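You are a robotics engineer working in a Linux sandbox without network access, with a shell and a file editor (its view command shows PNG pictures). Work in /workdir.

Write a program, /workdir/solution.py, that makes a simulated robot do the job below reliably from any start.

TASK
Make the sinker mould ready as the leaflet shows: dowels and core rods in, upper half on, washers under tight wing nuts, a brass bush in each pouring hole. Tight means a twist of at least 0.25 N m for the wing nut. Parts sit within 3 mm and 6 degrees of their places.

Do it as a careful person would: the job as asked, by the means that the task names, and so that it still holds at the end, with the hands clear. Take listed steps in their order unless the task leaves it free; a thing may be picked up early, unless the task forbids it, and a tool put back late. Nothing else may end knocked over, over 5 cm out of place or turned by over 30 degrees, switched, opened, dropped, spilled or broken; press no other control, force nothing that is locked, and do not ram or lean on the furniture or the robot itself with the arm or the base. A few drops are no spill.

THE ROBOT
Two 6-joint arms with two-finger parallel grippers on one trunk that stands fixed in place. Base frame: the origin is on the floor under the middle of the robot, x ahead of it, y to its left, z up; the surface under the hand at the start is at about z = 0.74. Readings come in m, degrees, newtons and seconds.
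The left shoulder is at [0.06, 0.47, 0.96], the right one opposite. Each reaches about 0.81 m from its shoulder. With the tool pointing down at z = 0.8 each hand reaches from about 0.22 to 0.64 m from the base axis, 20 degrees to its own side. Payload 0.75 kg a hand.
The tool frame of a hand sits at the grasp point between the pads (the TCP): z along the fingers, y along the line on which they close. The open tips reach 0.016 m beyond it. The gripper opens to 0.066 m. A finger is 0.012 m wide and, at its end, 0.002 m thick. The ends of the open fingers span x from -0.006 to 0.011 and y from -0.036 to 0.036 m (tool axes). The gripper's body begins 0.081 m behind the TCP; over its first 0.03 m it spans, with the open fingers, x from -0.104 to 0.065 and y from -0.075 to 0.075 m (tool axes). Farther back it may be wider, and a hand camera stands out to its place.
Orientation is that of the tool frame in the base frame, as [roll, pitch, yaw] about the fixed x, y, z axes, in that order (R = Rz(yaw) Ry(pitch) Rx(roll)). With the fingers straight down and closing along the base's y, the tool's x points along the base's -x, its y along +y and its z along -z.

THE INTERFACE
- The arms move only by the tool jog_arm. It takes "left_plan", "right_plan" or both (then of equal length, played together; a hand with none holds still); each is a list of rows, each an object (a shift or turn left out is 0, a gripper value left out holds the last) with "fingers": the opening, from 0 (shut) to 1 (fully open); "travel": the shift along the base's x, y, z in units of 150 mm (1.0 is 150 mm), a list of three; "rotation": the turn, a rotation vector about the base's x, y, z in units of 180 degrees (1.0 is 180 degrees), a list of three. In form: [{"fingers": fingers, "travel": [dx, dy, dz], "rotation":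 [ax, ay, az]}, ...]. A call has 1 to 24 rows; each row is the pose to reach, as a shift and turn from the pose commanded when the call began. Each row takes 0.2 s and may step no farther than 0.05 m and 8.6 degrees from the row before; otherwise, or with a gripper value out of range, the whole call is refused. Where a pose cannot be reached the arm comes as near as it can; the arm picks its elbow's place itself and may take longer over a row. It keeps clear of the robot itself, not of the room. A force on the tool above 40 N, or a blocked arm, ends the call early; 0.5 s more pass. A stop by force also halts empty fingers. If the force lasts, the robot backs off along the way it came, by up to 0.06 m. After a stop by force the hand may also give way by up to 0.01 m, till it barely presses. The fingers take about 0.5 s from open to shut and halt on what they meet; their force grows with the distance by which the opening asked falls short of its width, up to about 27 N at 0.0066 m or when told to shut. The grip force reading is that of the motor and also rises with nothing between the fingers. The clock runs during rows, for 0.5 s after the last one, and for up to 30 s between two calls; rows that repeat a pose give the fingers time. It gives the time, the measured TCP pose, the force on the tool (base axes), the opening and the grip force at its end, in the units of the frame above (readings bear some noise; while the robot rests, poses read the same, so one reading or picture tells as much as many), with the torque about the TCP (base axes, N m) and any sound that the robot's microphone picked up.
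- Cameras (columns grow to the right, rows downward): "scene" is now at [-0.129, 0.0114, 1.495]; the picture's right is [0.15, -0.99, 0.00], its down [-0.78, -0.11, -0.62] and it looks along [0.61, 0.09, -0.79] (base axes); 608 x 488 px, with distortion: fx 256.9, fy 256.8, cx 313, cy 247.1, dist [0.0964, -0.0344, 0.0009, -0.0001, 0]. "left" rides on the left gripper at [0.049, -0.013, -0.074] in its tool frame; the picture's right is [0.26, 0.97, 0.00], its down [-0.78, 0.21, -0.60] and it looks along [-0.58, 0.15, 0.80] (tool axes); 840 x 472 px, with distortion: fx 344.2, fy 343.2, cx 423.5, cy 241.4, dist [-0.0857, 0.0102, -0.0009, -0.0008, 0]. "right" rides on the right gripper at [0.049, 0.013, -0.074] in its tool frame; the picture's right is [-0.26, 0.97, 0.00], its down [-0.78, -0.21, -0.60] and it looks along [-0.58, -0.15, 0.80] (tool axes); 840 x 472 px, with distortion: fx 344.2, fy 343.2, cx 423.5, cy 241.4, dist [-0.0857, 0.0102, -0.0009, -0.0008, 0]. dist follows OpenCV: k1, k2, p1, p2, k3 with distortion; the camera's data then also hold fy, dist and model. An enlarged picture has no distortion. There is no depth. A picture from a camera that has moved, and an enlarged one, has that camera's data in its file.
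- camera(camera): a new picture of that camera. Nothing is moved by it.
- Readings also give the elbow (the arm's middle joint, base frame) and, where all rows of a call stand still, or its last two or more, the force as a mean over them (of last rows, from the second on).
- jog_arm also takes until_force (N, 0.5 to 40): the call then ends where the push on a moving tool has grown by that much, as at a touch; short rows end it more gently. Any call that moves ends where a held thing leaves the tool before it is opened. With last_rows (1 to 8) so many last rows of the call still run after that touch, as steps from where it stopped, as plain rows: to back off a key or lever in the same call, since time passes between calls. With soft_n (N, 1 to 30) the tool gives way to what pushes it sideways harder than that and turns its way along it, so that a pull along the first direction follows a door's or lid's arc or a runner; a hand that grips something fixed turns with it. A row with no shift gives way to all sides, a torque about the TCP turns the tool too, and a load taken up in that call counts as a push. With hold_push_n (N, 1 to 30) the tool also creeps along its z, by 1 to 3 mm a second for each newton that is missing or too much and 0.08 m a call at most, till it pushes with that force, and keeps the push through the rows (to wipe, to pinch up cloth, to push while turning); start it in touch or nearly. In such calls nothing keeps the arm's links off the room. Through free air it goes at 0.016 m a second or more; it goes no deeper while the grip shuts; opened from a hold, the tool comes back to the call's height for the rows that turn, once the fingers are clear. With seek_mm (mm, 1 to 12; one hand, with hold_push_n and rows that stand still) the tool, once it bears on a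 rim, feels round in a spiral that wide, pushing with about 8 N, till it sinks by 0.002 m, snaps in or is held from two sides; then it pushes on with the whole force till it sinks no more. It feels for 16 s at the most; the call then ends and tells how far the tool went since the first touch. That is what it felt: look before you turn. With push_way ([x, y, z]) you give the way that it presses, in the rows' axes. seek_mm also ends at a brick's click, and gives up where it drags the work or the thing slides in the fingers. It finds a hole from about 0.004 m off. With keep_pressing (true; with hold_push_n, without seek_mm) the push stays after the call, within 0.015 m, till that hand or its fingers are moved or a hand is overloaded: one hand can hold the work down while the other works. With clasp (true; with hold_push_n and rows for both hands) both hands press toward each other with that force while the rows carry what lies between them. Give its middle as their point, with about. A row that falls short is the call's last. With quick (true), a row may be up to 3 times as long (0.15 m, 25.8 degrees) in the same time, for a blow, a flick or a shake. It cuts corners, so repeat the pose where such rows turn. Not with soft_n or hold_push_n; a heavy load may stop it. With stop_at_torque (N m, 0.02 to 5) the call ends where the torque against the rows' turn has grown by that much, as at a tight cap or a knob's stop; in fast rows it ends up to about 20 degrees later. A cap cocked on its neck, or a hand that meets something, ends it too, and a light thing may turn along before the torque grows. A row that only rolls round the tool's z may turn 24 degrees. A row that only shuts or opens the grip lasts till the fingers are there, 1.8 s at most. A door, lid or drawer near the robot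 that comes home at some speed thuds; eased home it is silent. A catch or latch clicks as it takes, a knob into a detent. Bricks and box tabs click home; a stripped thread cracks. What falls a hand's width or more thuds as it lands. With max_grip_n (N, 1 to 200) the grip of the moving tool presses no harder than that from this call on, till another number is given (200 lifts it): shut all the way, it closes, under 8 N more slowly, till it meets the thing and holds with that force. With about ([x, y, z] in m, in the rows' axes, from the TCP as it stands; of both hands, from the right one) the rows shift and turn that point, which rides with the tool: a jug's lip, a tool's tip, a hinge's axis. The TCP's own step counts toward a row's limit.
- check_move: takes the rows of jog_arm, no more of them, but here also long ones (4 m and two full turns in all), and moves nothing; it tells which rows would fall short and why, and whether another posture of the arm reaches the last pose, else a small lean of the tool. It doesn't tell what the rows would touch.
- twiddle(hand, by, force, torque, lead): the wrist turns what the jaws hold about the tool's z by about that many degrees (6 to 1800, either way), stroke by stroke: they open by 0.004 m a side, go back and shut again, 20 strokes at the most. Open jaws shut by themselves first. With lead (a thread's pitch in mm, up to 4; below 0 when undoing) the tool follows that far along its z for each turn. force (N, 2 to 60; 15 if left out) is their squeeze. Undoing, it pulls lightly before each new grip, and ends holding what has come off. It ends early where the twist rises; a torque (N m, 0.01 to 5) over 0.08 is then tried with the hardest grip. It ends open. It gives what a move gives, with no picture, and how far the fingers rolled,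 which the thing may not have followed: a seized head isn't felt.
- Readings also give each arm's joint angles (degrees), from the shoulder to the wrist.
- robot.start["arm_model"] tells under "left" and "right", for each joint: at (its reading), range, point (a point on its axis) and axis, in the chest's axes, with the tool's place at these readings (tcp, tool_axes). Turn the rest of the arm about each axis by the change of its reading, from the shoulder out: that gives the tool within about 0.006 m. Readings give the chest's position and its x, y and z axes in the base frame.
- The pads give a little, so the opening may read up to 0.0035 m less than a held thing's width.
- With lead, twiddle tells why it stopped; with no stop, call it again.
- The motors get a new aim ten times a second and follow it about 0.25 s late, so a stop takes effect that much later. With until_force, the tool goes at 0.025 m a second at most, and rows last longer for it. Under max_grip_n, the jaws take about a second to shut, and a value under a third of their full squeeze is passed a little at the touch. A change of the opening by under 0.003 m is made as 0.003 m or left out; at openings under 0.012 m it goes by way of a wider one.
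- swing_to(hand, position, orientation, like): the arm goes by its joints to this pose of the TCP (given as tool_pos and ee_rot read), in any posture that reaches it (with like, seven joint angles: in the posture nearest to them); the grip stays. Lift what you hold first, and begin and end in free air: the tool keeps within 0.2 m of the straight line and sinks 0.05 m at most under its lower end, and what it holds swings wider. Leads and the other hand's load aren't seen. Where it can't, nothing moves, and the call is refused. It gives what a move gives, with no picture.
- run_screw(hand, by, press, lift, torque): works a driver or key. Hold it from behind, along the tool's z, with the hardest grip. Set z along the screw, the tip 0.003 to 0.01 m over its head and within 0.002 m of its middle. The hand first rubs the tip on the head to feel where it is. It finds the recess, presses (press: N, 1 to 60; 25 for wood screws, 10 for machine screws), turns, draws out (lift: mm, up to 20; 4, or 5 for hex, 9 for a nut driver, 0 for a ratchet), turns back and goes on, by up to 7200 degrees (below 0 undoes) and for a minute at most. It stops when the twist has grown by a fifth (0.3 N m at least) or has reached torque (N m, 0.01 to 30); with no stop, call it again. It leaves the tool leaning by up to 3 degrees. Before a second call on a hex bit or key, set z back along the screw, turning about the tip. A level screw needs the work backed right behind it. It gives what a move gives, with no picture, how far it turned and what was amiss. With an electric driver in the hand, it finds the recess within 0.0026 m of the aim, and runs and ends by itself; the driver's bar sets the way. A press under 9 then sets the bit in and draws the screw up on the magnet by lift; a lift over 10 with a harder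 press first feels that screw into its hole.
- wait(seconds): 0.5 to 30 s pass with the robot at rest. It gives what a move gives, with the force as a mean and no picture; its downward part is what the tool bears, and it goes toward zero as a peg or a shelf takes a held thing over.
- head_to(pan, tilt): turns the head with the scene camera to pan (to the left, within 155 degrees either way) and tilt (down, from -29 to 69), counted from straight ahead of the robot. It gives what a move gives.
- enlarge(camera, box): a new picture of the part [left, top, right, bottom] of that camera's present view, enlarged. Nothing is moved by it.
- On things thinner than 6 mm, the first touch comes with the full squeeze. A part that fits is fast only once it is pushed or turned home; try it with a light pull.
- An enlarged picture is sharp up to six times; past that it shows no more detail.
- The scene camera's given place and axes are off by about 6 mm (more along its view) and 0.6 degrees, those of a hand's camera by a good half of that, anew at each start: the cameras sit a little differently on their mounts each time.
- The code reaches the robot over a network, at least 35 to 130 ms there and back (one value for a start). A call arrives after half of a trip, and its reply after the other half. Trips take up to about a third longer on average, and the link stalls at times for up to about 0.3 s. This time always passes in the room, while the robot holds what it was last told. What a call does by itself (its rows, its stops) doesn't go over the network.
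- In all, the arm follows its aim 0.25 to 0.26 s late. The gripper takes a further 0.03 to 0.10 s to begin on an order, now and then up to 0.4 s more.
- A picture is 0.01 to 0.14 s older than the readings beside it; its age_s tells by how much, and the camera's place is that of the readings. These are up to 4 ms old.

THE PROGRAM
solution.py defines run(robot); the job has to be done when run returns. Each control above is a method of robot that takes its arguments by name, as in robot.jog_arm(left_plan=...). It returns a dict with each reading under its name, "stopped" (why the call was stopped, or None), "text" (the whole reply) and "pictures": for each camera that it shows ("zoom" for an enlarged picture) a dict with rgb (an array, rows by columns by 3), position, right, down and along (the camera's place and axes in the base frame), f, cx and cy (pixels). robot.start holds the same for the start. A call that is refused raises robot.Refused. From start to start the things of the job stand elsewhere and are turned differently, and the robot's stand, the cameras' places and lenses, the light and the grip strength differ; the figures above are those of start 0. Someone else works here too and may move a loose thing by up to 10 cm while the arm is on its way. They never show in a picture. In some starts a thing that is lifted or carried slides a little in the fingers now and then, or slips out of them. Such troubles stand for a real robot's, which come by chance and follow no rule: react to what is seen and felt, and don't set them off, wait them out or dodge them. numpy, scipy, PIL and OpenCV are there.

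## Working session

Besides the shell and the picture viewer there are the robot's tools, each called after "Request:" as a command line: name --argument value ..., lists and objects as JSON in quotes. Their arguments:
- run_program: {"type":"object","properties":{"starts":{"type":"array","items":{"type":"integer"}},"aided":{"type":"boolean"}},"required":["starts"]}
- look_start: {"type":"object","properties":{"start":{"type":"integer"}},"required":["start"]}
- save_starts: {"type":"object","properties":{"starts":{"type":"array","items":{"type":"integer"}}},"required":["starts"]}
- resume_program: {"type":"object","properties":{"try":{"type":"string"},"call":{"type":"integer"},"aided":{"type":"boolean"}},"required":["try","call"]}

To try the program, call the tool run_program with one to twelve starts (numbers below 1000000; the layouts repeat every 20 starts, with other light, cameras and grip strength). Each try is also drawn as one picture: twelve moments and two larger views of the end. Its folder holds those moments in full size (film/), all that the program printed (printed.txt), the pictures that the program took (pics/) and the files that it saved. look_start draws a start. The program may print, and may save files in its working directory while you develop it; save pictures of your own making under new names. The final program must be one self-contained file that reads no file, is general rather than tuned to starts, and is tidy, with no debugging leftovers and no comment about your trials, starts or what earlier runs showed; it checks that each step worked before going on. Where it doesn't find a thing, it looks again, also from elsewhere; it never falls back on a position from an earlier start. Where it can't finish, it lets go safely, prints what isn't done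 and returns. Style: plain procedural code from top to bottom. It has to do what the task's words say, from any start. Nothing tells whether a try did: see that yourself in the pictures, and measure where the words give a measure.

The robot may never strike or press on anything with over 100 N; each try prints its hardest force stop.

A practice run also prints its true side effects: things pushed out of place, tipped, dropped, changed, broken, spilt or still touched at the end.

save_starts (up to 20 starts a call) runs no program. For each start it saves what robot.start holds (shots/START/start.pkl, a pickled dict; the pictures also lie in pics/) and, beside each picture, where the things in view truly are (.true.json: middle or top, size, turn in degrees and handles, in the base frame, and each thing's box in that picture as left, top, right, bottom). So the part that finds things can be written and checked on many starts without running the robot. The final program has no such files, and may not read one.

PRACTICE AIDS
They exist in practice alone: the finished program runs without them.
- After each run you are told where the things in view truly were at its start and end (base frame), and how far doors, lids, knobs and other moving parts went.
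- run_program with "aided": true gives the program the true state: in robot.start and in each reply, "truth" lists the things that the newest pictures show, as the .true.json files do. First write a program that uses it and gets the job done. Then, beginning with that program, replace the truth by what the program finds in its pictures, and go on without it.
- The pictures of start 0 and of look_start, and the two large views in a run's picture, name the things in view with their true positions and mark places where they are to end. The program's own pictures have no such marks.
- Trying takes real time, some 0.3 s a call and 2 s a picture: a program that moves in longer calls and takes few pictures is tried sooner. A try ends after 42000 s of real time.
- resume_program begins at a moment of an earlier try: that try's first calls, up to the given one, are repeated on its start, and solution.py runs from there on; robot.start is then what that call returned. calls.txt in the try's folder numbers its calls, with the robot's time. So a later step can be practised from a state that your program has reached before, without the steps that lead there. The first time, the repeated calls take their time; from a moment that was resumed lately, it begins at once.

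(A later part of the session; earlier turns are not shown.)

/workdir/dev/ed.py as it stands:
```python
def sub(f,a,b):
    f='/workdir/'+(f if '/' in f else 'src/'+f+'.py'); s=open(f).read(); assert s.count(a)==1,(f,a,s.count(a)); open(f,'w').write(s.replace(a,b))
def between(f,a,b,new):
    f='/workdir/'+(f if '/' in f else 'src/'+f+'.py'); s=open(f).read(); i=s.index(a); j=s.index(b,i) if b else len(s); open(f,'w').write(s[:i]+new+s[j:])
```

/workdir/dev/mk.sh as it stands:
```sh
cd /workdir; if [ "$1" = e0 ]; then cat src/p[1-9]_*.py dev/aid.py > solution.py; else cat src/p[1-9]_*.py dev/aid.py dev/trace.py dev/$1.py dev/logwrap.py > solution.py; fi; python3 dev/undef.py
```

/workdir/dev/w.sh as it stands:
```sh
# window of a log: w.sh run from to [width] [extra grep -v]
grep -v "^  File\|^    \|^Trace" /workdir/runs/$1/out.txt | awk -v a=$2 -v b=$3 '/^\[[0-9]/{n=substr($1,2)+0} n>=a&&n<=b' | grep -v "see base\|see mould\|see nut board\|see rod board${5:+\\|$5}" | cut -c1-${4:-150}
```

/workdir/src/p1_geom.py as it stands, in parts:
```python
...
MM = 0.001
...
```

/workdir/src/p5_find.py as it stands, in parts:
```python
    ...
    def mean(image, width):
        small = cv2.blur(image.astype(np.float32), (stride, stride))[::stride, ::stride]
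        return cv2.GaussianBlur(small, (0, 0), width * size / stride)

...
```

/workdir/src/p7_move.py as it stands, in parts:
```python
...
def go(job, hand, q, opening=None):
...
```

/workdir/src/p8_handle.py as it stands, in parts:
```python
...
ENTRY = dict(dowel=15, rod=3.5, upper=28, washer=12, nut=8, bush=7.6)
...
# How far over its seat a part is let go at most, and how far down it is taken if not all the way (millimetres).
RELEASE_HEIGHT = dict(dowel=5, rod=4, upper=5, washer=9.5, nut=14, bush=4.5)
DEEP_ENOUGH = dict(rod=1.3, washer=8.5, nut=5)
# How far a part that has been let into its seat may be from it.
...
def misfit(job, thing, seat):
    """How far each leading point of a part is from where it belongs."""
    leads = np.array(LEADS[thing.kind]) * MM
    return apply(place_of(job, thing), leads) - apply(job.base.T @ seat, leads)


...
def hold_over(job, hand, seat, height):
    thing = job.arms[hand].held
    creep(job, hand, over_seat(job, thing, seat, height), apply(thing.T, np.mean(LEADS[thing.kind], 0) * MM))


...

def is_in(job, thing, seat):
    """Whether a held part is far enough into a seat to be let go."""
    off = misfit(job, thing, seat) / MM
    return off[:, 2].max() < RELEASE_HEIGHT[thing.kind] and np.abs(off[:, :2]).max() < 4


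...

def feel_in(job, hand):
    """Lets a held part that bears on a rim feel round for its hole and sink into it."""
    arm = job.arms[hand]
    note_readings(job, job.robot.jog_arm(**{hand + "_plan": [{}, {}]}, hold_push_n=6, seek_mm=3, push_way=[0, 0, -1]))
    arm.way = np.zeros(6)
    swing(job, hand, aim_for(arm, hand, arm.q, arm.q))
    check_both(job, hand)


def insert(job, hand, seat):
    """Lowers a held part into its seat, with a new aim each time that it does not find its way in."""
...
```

```bash
cd /workdir; python3 - <<'E'
import sys; sys.path.insert(0,'dev')
from ed import *
between('p8_handle','def is_in(','def feel_in(','''def heights_over(job, thing, seat):
    """How many millimetres a held part is over its seat; a rod swivels in the fingers, so only its handle counts."""
    return misfit(job, thing, seat)[:1 if thing.kind == "rod" else None, 2] / MM


def is_in(job, thing, seat):
    """Whether a held part is far enough into a seat to be let go."""
    aside = np.abs(misfit(job, thing, seat)[:, :2]).max()
    return heights_over(job, thing, seat).max() < RELEASE_HEIGHT[thing.kind] and aside < 4 * MM


def lower(job, hand, aim, seat):
    """Lowers a held part step by step until it is in its seat or stays behind."""
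    thing = job.arms[hand].held
    wanted = ENTRY[thing.kind] - 1
    for step in range(10):
        hold_over(job, hand, aim, wanted)
        height = heights_over(job, thing, seat).mean()
        if height < DEEP_ENOUGH.get(thing.kind, 0.8) or height > wanted + 4.5:
            break
        wanted = max(wanted - (3 if step < 2 else 5), min(wanted - 3, -1))


''')
sub('p8_handle','DEEP_ENOUGH = dict(rod=1.3,','DEEP_ENOUGH = dict(rod=1.6,')
sub('p8_handle','dict(dowel=5, rod=4, upper=5','dict(dowel=5, rod=4.5, upper=5')
E
cat dev/ed.py; grep -n "def feel_in" -B3 -A3 src/p8_handle.py; bash dev/mk.sh e0; cd dev; (time python3 mock.py 26) 2>&1 | tail -5 & (python3 mock.py 9 2>&1 | tail -3); wait
```

```text
def sub(f,a,b):
    f='/workdir/'+(f if '/' in f else 'src/'+f+'.py'); s=open(f).read(); assert s.count(a)==1,(f,a,s.count(a)); open(f,'w').write(s.replace(a,b))
def between(f,a,b,new):
    f='/workdir/'+(f if '/' in f else 'src/'+f+'.py'); s=open(f).read(); i=s.index(a); j=s.index(b,i) if b else len(s); open(f,'w').write(s[:i]+new+s[j:])
224-        wanted = max(wanted - (3 if step < 2 else 5), min(wanted - 3, -1))
225-
226-
227:def feel_in(job, hand):
228-    """Lets a held part that bears on a rim feel round for its hole and sink into it."""
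229-    arm = job.arms[hand]
230-    note_readings(job, job.robot.jog_arm(**{hand + "_plan": [{}, {}]}, hold_push_n=6, seek_mm=3, push_way=[0, 0, -1]))
26 [420.  28.] 45 cpu 55 sim 600 D D dr36(0/0) dr44(1/5) rl52(0/1) rl52(0/1) rl21(0/1) rl52(1/1) rl52(1/2) ur3(5/7) wr7(0/1) wr6(1/7) wl6(0/1) nr0(0/1) nr25(0/32) nl0(0/1) bl35(0/0) bl35(0/0) bl35(0/0) bl46(4/8) bl56(0/10) bl27(2/4)

real	0m56.195s
user	0m54.694s
sys	0m0.142s
The mould is ready.
9 [361.  26.] -136 cpu 68 sim 633 D D D dr36(0/0) dr41(1/2) rl19(0/0) rl19(0/0) rl17(0/1) rl18(0/1) rl54(0/1) ur17(0/1) wr7(0/1) wr7(0/6) wl6(0/1) nr23(2/34) nr0(0/0) nr25(5/36) nl0(0/1) bl35(0/0) bl35(0/0) bl35(0/0) bl34(0/0) bl34(0/1)
```

```bash
cd /workdir; bash dev/w.sh 042_start150 168 200 170; echo; bash dev/w.sh 042_start150 550 575 170
```

```text
[169]   see dowel held 0.78 w36 [0.1, 0.0, 0.2, -0.1, 1.0, -0.0] err[1.8, -6.5, -0.1] tilt 1/5
[169]   misfit [[1.3, 0.8, 19.0]] F [5.6 7.9 0.8]
[172]   misfit [[-0.6, 0.1, 17.9]] F [6.  9.  0.2]
[175]   misfit [[0.4, 0.3, 18.3]] F [5.  8.7 0.5]
[176]   misfit [[-0.2, 1.1, 15.6]] F [4.7 8.4 0.8]
[177]   misfit [[0.3, 1.0, 14.8]] F [5.7 9.7 8.1]
[178]   misfit [[1.1, 1.5, 14.8]] F [ -9.7 -14.    7.8]
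[178]   misfit [[1.1, 1.5, 14.8]] F [ -9.7 -14.    7.8]
[181]   see dowel held 0.64 w33 [-1.4, 0.8, -0.1, 3.4, 4.3, -0.1] err[5.2, -13.6, -7.6] tilt 5/52
[181]   misfit [[7.6, -4.8, 4.4]] F [-0.5 -1.3 -0.4]
[182]   jaws 19.7 -> 19.6 N 0.2
[184]   see dowel  NOT SEEN [0.0, 0.0, 0.0, 0.0, 0.0, 0.0] err[-3.4, -5.8, -5.0] tilt 0/90
!! the dowel does not sit right
[184] CLEAR
[198]   see upper  0.83 w315 [-0.1, -0.0, -0.0, -0.1, 0.2, -0.1] err[-0.7, -7.6, 0.5] tilt 0/0
[198] SURVEY doubts [] rss 323
[200] inspect dowel#4 True [324.0, -44.4, 771.4] [7.6, 9.5, 5.5] err[2.5, -5.0, -0.1] tilt 92/90
[200] !UNSEATED dowel#4 [-4.5, -4.3, 4.9] 92.4
[200] PICK dowel#4 [331.5, -35.0, 776.9] up [-0.01, 1.0, -0.04] right grip 47 cost 5.4/2.3

[554]   see washer held 0.80 w64 [-0.0, 0.0, -0.1, -0.4, -0.2, 0.0] err[2.4, -4.8, 0.0] tilt 0/1
[554]   misfit [[0.2, 0.1, 16.0]] F [2.4 7.1 1. ]
[555]   misfit [[0.8, 0.7, 13.5]] F [5.8 8.3 4.7]
[556]   misfit [[0.9, 1.8, 12.1]] F [ 7.1 12.8  6.1]
[557]   misfit [[1.0, 1.8, 12.0]] F [ 4.8  9.3 10.1]
[557]   misfit [[1.0, 1.8, 12.0]] F [ 4.8  9.3 10.1]
[561]   see washer held NOT SEEN [0.0, 0.0, 0.0, 0.0, 0.0, 0.0] err[2.5, -5.5, -0.1] tilt 1/14
[561]   misfit [[0.2, 0.4, 15.9]] F [5.8 8.9 0.9]
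[565]   see washer held NOT SEEN [0.0, 0.0, 0.0, 0.0, 0.0, 0.0] err[2.2, -4.9, 0.3] tilt 1/14
[565]   misfit [[0.0, -0.1, 15.3]] F [5.  9.  0.5]
[569]   see washer held NOT SEEN [0.0, 0.0, 0.0, 0.0, 0.0, 0.0] err[2.4, -4.6, 0.2] tilt 2/13
!! the washer is not seen in the hand
[569] CLEAR
[572]   see washer held 0.80 w58 [0.3, -0.1, -0.7, 3.7, 13.7, -0.5] err[1.7, -5.5, 0.4] tilt 13/13
[572] SET DOWN [550.0, -210.0, 754.0] [0. 0. 1.] q [27. 47. 76.  5. 45. -3.]
[575]   see washer held 0.85 w58 [0.0, -0.0, -0.0, 0.1, 0.0, -1.0] err[-0.4, -7.6, 1.1] tilt 0/0
```

```bash
cd /workdir; bash dev/w.sh 042_start152 232 262 170; echo; bash dev/w.sh 042_start141 1115 1145 170
```

```text
[233]   see dowel held 0.75 w36 [-0.0, -0.2, -0.3, 0.8, -0.2, 0.3] err[-1.3, -2.7, -0.8] tilt 1/3
[238]   see dowel held 0.79 w36 [0.0, -0.1, -0.1, 0.4, -0.1, 0.1] err[-1.4, -3.1, -0.3] tilt 1/4
[238]   misfit [[-0.8, -0.3, 18.8]] F [ 4.7 10.1  0.4]
[241]   misfit [[0.4, 1.0, 19.0]] F [3.7 8.7 1.1]
[244]   misfit [[1.0, -0.0, 18.7]] F [3.8 8.  0.8]
[247]   misfit [[-0.3, 0.4, 16.1]] F [4.2 9.6 0.5]
[248]   misfit [[-0.5, -0.2, 14.2]] F [3.6 5.6 0.4]
[249]   misfit [[-0.8, 0.5, 10.6]] F [ 4.2  8.3 -0.2]
[250]   misfit [[-0.8, 0.6, 6.5]] F [ 5.  11.9  0.2]
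[251]   misfit [[-0.9, 0.8, 1.9]] F [ 5.7 14.2 -0.5]
[252]   misfit [[-0.7, 0.7, -0.2]] F [ -8.6 -16.5   3.5]
[252]   misfit [[-0.7, 0.7, -0.2]] F [ -8.6 -16.5   3.5]
[252]   misfit [[-0.7, 0.7, -0.2]] F [ -8.6 -16.5   3.5]
[253]   jaws 19.7 -> 19.8 N 0.0
[255]   see dowel  0.66 w44 [0.5, 0.2, 2.5, 0.1, -1.0, -0.0] err[-0.1, -2.4, 2.5] tilt 1/0
[255] !UNSEATED dowel#3 [0.3, -0.5, 2.5] 1.0
!! the dowel does not sit right
[255] CLEAR

[1117]   misfit [[1.0, -0.6, 10.0]] F [19.3 -7.2 -1.4]
[1120]   misfit [[0.3, -0.9, 10.8]] F [19.8 -7.8 -1.3]
[1123]   misfit [[0.1, -0.7, 10.5]] F [20.5 -8.  -0.7]
[1124]   misfit [[-0.4, -0.5, 8.9]] F [13.5 -5.6  0. ]
[1125]   misfit [[0.0, -0.8, 8.3]] F [17.2 -6.3  1.1]
[1125]   misfit [[0.0, -0.8, 8.3]] F [17.2 -6.3  1.1]
[1128]   see bush held NOT SEEN [0.0, 0.0, 0.0, 0.0, 0.0, 0.0] err[-5.3, 1.9, -0.4] tilt 3/6
[1128]   misfit [[5.8, -5.1, 8.1]] F [-7.6  2.4  0.2]
[1132]   see bush held NOT SEEN [0.0, 0.0, 0.0, 0.0, 0.0, 0.0] err[-5.7, 2.3, -0.6] tilt 2/5
[1132]   misfit [[0.7, -1.3, 12.0]] F [16.2 -6.7 -0.8]
[1136]   see bush held NOT SEEN [0.0, 0.0, 0.0, 0.0, 0.0, 0.0] err[-5.9, 1.5, -0.7] tilt 1/4
[1136]   misfit [[-0.1, -0.5, 12.8]] F [-8.6  0.4  5.2]
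[1140]   see bush held NOT SEEN [0.0, 0.0, 0.0, 0.0, 0.0, 0.0] err[-5.5, 1.5, -1.0] tilt 1/4
!! the bush is not seen in the hand
[1140] CLEAR
[1143]   see bush held 0.79 w56 [-0.5, 0.1, -0.0, -0.7, 1.3, 2.5] err[-6.1, 2.1, -0.5] tilt 3/4
[1143] SET DOWN [380.0, 410.0, 750.8] [-1. -0.  0.] q [ -8.  35. 103.  -6.  66.  -5.]
```

```bash
cd /workdir; ls runs/042_start141/v11[0-4]*.jpg; python3 dev/m.py 042_start141 2 0.9 1114 1132 1136 1143 2>&1 | tail -2; cat dev/m.py
```

```text
runs/042_start141/v1103.jpg
runs/042_start141/v1107.jpg
runs/042_start141/v111.jpg
runs/042_start141/v1111.jpg
runs/042_start141/v1128.jpg
runs/042_start141/v113.jpg
runs/042_start141/v1132.jpg
runs/042_start141/v1136.jpg
runs/042_start141/v1140.jpg
runs/042_start141/v1143.jpg
runs/042_start141/v1147.jpg
cv2.error: OpenCV(4.12.0) /io/opencv/modules/imgproc/src/resize.cpp:4208: error: (-215:Assertion failed) !ssize.empty() in function 'resize'

import sys,cv2,numpy as np
# m.py run cols scale n1 n2 ... (n or n:x0,y0,x1,y1)
run,cols,sc=sys.argv[1],int(sys.argv[2]),float(sys.argv[3]); ims=[]
for a in sys.argv[4:]:
    n,*b=a.split(':'); r=run
    if '/' in n: r,n=n.split('/')
    im=cv2.imread(f'/workdir/runs/{r}/v{n}.jpg')
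    if b: x0,y0,x1,y1=map(int,b[0].split(',')); im=im[y0:y1,x0:x1]
    im=cv2.resize(im,None,fx=sc,fy=sc,interpolation=cv2.INTER_AREA if sc<1 else cv2.INTER_CUBIC); cv2.putText(im,n,(4,16),0,.5,(0,255,255)); ims.append(im)
h=max(i.shape[0] for i in ims); w=max(i.shape[1] for i in ims); W=np.zeros((h*((len(ims)+cols-1)//cols),w*cols,3),np.uint8)
for k,i in enumerate(ims): W[(k//cols)*h:(k//cols)*h+i.shape[0],(k%cols)*w:(k%cols)*w+i.shape[1]]=i
cv2.imwrite('/workdir/m.png',W)
```

```bash
cd /workdir; cat src/p4_see.py
```

```text
# ---------------------------------------------------------------- edges in pictures

def camera_pose(picture):
    axes = Rotation.from_matrix(np.c_[picture["right"], picture["down"], picture["along"]]).as_matrix()
    return pose(picture["position"], axes)


def contrast(slope, level):
    """How strong a change of colour is; a change of brightness alone, as at a shadow, counts less."""
    change = slope / (level + 20)
    bright = change.mean(-1, keepdims=True)
    return np.sqrt(bright[..., 0] ** 2 + 4 * ((change - bright) ** 2).sum(-1))


def make_view(picture, camera):
    """An enlarged picture, which has no distortion, made ready for fitting."""
    image = picture["rgb"].astype(np.float32)
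    view = Record(camera=camera, read=camera_pose(picture), f=picture["f"], edges=None, colours=None, screens=[],
                  centre=np.array([picture["cx"], picture["cy"]]), size=np.array(image.shape[1::-1]),
                  smooth=cv2.GaussianBlur(image, (0, 0), 0.9), level=cv2.GaussianBlur(image, (0, 0), 5))
    few = view.smooth[::4]
    view.grain = 2 * np.median(contrast((few[:, 2:] - few[:, :-2]) / 2, view.level[::4, 1:-1]))
    return view


def project(view, points):
    """The pixels and depths of points."""
    local = apply(inverse(view.T), points)
    depth = local[..., 2:]
    return local[..., :2] / np.maximum(depth, 0.005) * view.f + view.centre, depth[..., 0]


def within(view, pixels, border):
    return (pixels > border).all(-1) & (pixels < view.size - 1 - border).all(-1)


def pixel_slopes(view, points, origin):
    """How the pixels of points change with a nudge of their body about origin."""
    x, y, z = apply(inverse(view.T), points).T
    shift = np.stack([np.c_[1 / z, 0 * z, -x / z ** 2], np.c_[0 * z, 1 / z, -y / z ** 2]], 1) * view.f @ view.T[:3, :3].T
    return np.concatenate([shift, np.cross((points - origin)[:, None], shift)], 2)


def hidden_by(form, T, points, eye, margin):
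    """Which points a form at T, grown by margin, hides from the eye."""
    back = inverse(T)
    points, eye = apply(back, points), apply(back, eye)
    rays = eye - points
    ways = unit(rays)

    def passing(middle, radius):
        to = middle - eye
        return np.flatnonzero(to @ to - (ways @ to) ** 2 < (radius + 2 * abs(margin)) ** 2)

    hidden = np.zeros(len(points), bool)
    for solid in form.solids if len(passing(form.middle, form.radius)) else ():
        near = passing(solid["middle"], solid["radius"])
        room = solid["offsets"] + margin - points[near] @ solid["normals"].T
        speed = rays[near] @ solid["normals"].T
        t = room / np.where(np.abs(speed) < 1e-9, 1e-9, speed)
        hidden[near] |= np.where(speed <= -1e-9, t, 0).max(1, initial=0) < np.where(speed > -1e-9, t, 1).min(1, initial=1)
    return hidden


def in_sight(view, points, blockers):
    pixels, depth = project(view, points)
    keep = (depth > 0.015) & within(view, pixels, 4)
    for form, T, margin in blockers:
        if keep.any():
            keep[keep] = ~hidden_by(form, T, points[keep], view.T[:3, 3], margin)
    return keep


def outline(view, form, T, blockers):
    """The edge points of a form that a view shows: their trust, places, pixels and normals in the picture."""
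    way = unit(apply(inverse(T), view.T[:3, 3]) - form.point)
    a, b = (form.n1 * way).sum(1), (form.n2 * way).sum(1)
    index = np.flatnonzero((a * b < 0) | (form.sharp & (np.maximum(a, b) > 0.12)))
    index = index[in_sight(view, apply(T, form.point[index]), [(form, T, -0.2 * MM)] + blockers)]
    n1, n2, (a, b) = form.n1[index], form.n2[index], np.where(a * b < 0, np.abs([a, b]), 1)[:, index, None]
    points = apply(T, form.point[index] + form.rounding[index, None] * (unit(b * n1 + a * n2) - n1 - n2))
    pixels = project(view, points)[0]
    along = project(view, points + 0.1 * MM * form.tangent[index] @ T[:3, :3].T)[0] - pixels
    return form.trust[index], points, pixels, unit(along[:, ::-1] * [1, -1])


def sample(image, pixels):
    pixels = pixels.astype(np.float32)
    return cv2.remap(image, pixels[..., 0], pixels[..., 1], cv2.INTER_LINEAR, borderMode=cv2.BORDER_REPLICATE)


def nearest_edges(view, pixels, normals, blur):
    """For each pixel, how far along its normal the picture has an edge within about blur, and how surely (0 to 1)."""
    reach = int(3 * blur + 1)
    line = pixels[:, None] + np.arange(-reach - 2, reach + 3)[None, :, None] * normals[:, None]
    side = 1.5 * normals[:, None, ::-1] * [1, -1]
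    colour = sum(sample(view.smooth, line + k * side) for k in (-1, 0, 1)) / 3
    strength = contrast((colour[:, 2:] - colour[:, :-2]) / 2, sample(view.level, pixels[:, None]))
    left, here, right = strength[:, :-2], strength[:, 1:-1], strength[:, 2:]
    peak = (here > left) & (here >= right)
    offset = np.arange(-reach, reach + 1) + 0.5 * (left - right) / np.minimum(left - 2 * here + right, -1e-9) * peak
    above = np.maximum(here - view.grain, 0)
    weight = peak * above / (above + 0.03) * np.exp(-offset ** 2 / (2 * blur ** 2))
    total = weight.sum(1)
    return (weight * offset).sum(1) / (total + 1e-9), total / (total + 0.15)


def edge_maps(view, blur):
    """For eight directions of the normal, how near each pixel of the halved picture is to such an edge."""
    if view.edges is None:
        small, level = cv2.pyrDown(view.smooth), cv2.pyrDown(view.level)
        du, dv = cv2.Sobel(small, -1, 1, 0) / 8, cv2.Sobel(small, -1, 0, 1) / 8
        s = np.dstack([contrast(np.cos(a) * du + np.sin(a) * dv, level) for a in np.float32(np.arange(8) * np.pi / 8)])
        s -= s.mean(-1, keepdims=True) + 0.5 * view.grain
        np.maximum(s, 0, out=s)
        view.edges = {0: (s / (s + 0.015)).astype(np.float16)}
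    level = max(1, int(round(2 * np.log2(blur))))
    if level not in view.edges:
        halves = (view.edges[0][..., k:k + 4].astype(np.float32) for k in (0, 4))
        view.edges[level] = np.dstack([cv2.GaussianBlur(half, (0, 0), 2 ** (level / 2 - 1)).astype(np.float16) for half in halves])
    return view.edges[level]


def edge_score(maps, pixels, normals, trust):
    way = np.round(np.arctan2(normals[..., 1], normals[..., 0]) / (np.pi / 8)).astype(int) % 8
    at = np.clip(np.round(pixels / 2).astype(int), 0, np.array(maps.shape[1::-1]) - 1)
    return maps[at[..., 1], at[..., 0], way] @ trust / trust.sum()


def search(view, trust, pixels, normals, slopes, spread):
    """The nudge, drawn from the covariance spread, that lays an outline best on the picture's edges."""
    dice = np.random.default_rng(0)
    pick = dice.permutation(len(pixels))[:300]
    trust, pixels, normals = trust[pick], pixels[pick].astype(np.float32), normals[pick]
    root = np.linalg.cholesky(spread + 1e-14 * np.eye(6))
    moves = (slopes[pick] @ root).astype(np.float32)
    scale = np.sqrt((moves ** 2).sum((1, 2)).mean())
    count = int(np.clip(80 * scale, 500, 3000))
    tries, width = dice.normal(size=(count, 6)) * dice.uniform(0.2, 1.3, (count, 1)), 1.0
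    while True:
        moved = pixels + np.tensordot(tries.astype(np.float32), moves, (1, 2))
        score = edge_score(edge_maps(view, max(1.5, 0.25 * width * scale)), moved, normals, trust)
        best = tries[np.argsort(-score * (1 - 0.004 * (tries ** 2).sum(1)))[:count // 100 + 10]]
        if width * scale < 2.5:
            return root @ best[0]
        width *= 0.6
        tries = np.vstack([best, np.repeat(best, 30, 0) + 0.5 * width * dice.normal(size=(30 * len(best), 6))])


def fit(view, form, T, spread, blockers, d=None):
    """Lays a form, believed at T with the covariance spread, on a view, beginning at the nudge d if one is given.

    Gives the nudge, what the edges tell of it as an information matrix and vector, the share of the outline
    that lies on edges and the outline's weight; or None where too little of the form is in sight.
    """
    trust, points, pixels, normals = outline(view, form, T if d is None else nudge(T, d), blockers)
    if trust.sum() < 10:
        return None
    if d is None:
        slopes = pixel_slopes(view, points, T[:3, 3])
        across = np.einsum("ni,nij->nj", normals, slopes)
        vague = np.sqrt(((across @ spread) * across).sum(1).mean()) > 1.8
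        d = search(view, trust, pixels, normals, slopes, spread) if vague else np.zeros(6)
    for blur in (2.6, 2, 1.5, 1.2, 1.2):
        placed = nudge(T, d)
        trust, points, pixels, normals = outline(view, form, placed, blockers)
        if trust.sum() < 8:
            return None
        offset, sure = nearest_edges(view, pixels, normals, blur)
        across = np.einsum("ni,nij->nj", normals, pixel_slopes(view, points, placed[:3, 3]))
        weighed = across.T * trust * sure / (2 * blur ** 2)
        H = weighed @ across
        g = weighed @ offset + H @ d
        d = spread @ np.linalg.solve(np.eye(6) + H @ spread, g)
    return Record(d=d, H=H, g=g, support=trust @ sure / trust.sum(), weight=trust.sum(), T=nudge(T, d))


# ---------------------------------------------------------------- the filter

def place_of(job, thing):
    """A thing's pose on the bench; one that is held is kept in the axes of its tool."""
    return tool_of(job, thing.hand) @ thing.T if thing.hand else thing.T


def believe(job, thing, T, spread, hand=None, sway=None):
    """Enters a thing at T, in doubt by spread and by the errors sway @ state of what it was placed by."""
    thing.T, thing.hand, thing.seat = T, hand, None
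    job.P[thing.slot] = job.P[:, thing.slot] = 0
    job.P[thing.slot, thing.slot] = spread
    if sway is not None:
        job.P[thing.slot] += sway @ job.P
        job.P[:, thing.slot] += job.P @ sway.T


def believe_on_base(job, thing, local, spread):
    """Enters a part at a pose and with a doubt that are given in the axes of the base."""
    T, axes, sway = job.base.T @ local, both(job.base.T[:3, :3]), np.zeros((6, len(job.P)))
    sway[:, job.base.slot] = lever(job.base.T[:3, 3], T[:3, 3])
    believe(job, thing, T, axes @ spread @ axes.T, sway=sway)


def lose(job, thing):
    """Counts a thing as missing, with a hint where to look for it first."""
    job.hints.append((thing.kind, place_of(job, thing)))
    thing.T, thing.hand, thing.sure, thing.surveyed = None, None, False, False
    carry_along(job)


def carry_along(job):
    """Keeps what is seated or on a stud with the base; a seated upper half is a piece of the mould's own model."""
    for thing in job.things:
        if thing.seat is not None:
            thing.T = None if job.base.T is None or thing.kind == "upper" else job.base.T @ thing.seat
        elif thing.stud is not None and (thing.T is None or job.base.T is None):
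            thing.T = None if job.base.T is None else raised(job.base.T @ thing.stud, 4 * MM)


def shake(job, thing, shift, angle):
    """Allows for a thing having moved by some millimetres and degrees; what is heavy stays flat on the bench."""
    flat = np.array([1, 1, 0, 0, 0, 1]) if thing.kind in FITTINGS else 1
    job.P[thing.slot, thing.slot] += doubt(shift, angle) * flat


def known(job, *kinds):
    return [thing for thing in job.things if thing.T is not None and (not kinds or thing.kind in kinds)]


def loose(job, *kinds):
    """The parts that lie somewhere but in a seat or in a hand."""
    return [thing for thing in known(job, *kinds or PARTS) if thing.seat is None and not thing.hand]


def missing(job, *kinds):
    return [thing for thing in job.things if thing.T is None and thing.seat is None and (not kinds or thing.kind in kinds)]


def fingers_of(job, hand):
    half = job.arms[hand].opening / 2
    return [Record(kind=kind, T=pose(side * half * EY), hand=hand, slot=None)
            for kind, side in (("finger -", -1), ("finger +", 1))]


def aim_view(job, view):
    """Sets a view's pose to where its camera truly is."""
    if view.camera == "scene":
        view.T = nudge(view.read, job.error[SCENE])
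    else:
        view.T = tool_of(job, view.camera) @ nudge(job.arms[view.camera].mount, job.error[MOUNT[view.camera]])


def relative_sway(job, view, thing):
    """How errors of the state nudge a thing against the camera of a view."""
    point = place_of(job, thing)[:3, 3]
    M = tool_sway(job, thing.hand, point) if thing.hand else np.zeros((6, len(job.P)))
    if thing.slot:
        M[:, thing.slot] = both(tool_of(job, thing.hand)[:3, :3]) if thing.hand else np.eye(6)
    if view.camera == "scene":
        M[:, SCENE] = -lever(view.T[:3, 3], point)
    else:
        M -= tool_sway(job, view.camera, point)
        M[:, MOUNT[view.camera]] = -lever(view.T[:3, 3], point) @ both(tool_of(job, view.camera)[:3, :3])
    if thing.kind in ROUND:
        axis = place_of(job, thing)[:3, 2]
        M[3:] -= np.outer(axis, axis @ M[3:])
    return M


def learn(job, M, spread, H, g):
    """Takes in information (H, g) about the nudge M @ state, whose covariance before it was spread."""
    gain = job.P @ M.T @ np.linalg.inv(np.eye(6) + H @ spread)
    change = gain @ g
    job.P -= gain @ H @ M @ job.P
    job.P = (job.P + job.P.T) / 2
    job.error += change[:FIRST_THING]
    for thing in known(job):
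        thing.T = nudge(thing.T, change[thing.slot])
    carry_along(job)


def blockers_for(job, view, thing):
    fingers = fingers_of(job, view.camera) if view.camera in HANDS else []
    others = [other for other in known(job) + fingers if other is not thing and (other.slot or other.kind != thing.kind)]
    return view.screens + [(FORMS[other.kind], place_of(job, other), (-0.2 if other.kind in LARGE else 0.7) * MM)
                           for other in others]


def model_doubt(view, thing, T):
    """What a wire model's own faults and a blurred outline leave open, however many edges agree."""
    radius = FORMS[thing.kind].radius
    ray = T[:3, 3] - view.T[:3, 3]
    spread = doubt(0.12, 0.15 / (radius / MM) / DEG)
    spread[:3, :3] += np.outer(ray, ray) * ((1.5 if thing.kind == "nut" else 0.22) * MM / radius) ** 2
    return spread


def sight(job, view, thing, d=None, least=None):
    """Fits a thing in a view, and learns from it if the fit has the least support asked or else is borne out."""
    aim_view(job, view)
    T, M = place_of(job, thing), relative_sway(job, view, thing)
    spread = M @ job.P @ M.T + model_doubt(view, thing, T)
    blockers = blockers_for(job, view, thing)
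    found = fit(view, FORMS[thing.kind], T, spread, blockers, d)
    if found:
        found.good = found.support > least if least else borne_out(job, view, thing, found, blockers)
        found.good &= not wrong_way_up(view, thing, found.T)
        if found.good:
            learn(job, M, spread, found.H, found.g)
    return found


def rough_shift(job, view, anchor):
    """The nudge of the anchor by which all that is well known falls on the edges of a badly aimed view."""
    aim_view(job, view)
    sure = [thing for thing in known(job) if not thing.hand]
    lines = [outline(view, FORMS[thing.kind], thing.T, blockers_for(job, view, thing)) for thing in sure]
    trust, points, pixels, normals = (np.concatenate(column) for column in zip(*lines))
    M = relative_sway(job, view, anchor)
    return search(view, trust, pixels, normals, pixel_slopes(view, points, anchor.T[:3, 3]), M @ job.P @ M.T)


def hand_view(job, hand):
    return make_view(job.robot.enlarge(camera=hand, box=[120, 0, 720, 337])["pictures"]["zoom"], hand)


def large_in(job, view, besides=None):
    """The large things in a hand's view with the weights of their outlines, the weightiest first."""
    note_posture(job, view.camera, view.read @ inverse(job.arms[view.camera].mount))
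    aim_view(job, view)
    things = [thing for thing in known(job, *LARGE) if not thing.hand and thing is not besides]
    weights = [outline(view, FORMS[thing.kind], thing.T, [])[0].sum() for thing in things]
    return [(things[i], weights[i]) for i in np.argsort(weights)[::-1] if weights[i] > 30]


def study(job, view, besides=None, rough=False):
    """Learns from the fingers and the large things in a hand's view, and gives the fits of the latter."""
    things = large_in(job, view, besides)
    if job.arms[view.camera].held is None:
        for finger in fingers_of(job, view.camera):
            sight(job, view, finger)
    fits = [sight(job, view, thing, rough_shift(job, view, thing) if rough and not rank else None)
            for rank, (thing, _) in enumerate(things)]
    return [found for found in fits if found]


def look(job, hand, besides=None):
    view = hand_view(job, hand)
    study(job, view, besides)
    return view


def follow_up(job, view, thing, slight, great):
    """Finds a thing again that may have moved slightly or, if that fits better, more (millimetres and degrees)."""
    shake(job, thing, *slight)
    near, before = sight(job, view, thing, least=0.7), job.P.copy()
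    if near and near.good:
        return near
    shake(job, thing, *great)
    found = sight(job, view, thing, least=1)
    if near and (not found or near.support > found.support):
        job.P, found = before, near
    found = found and sight(job, view, thing, found.d)
    return found if found and found.good else None
```

```bash
cd /workdir; python3 dev/m.py 042_start141 2 1.0 1111 1132 1136 1143
```

```text
(no output)
```

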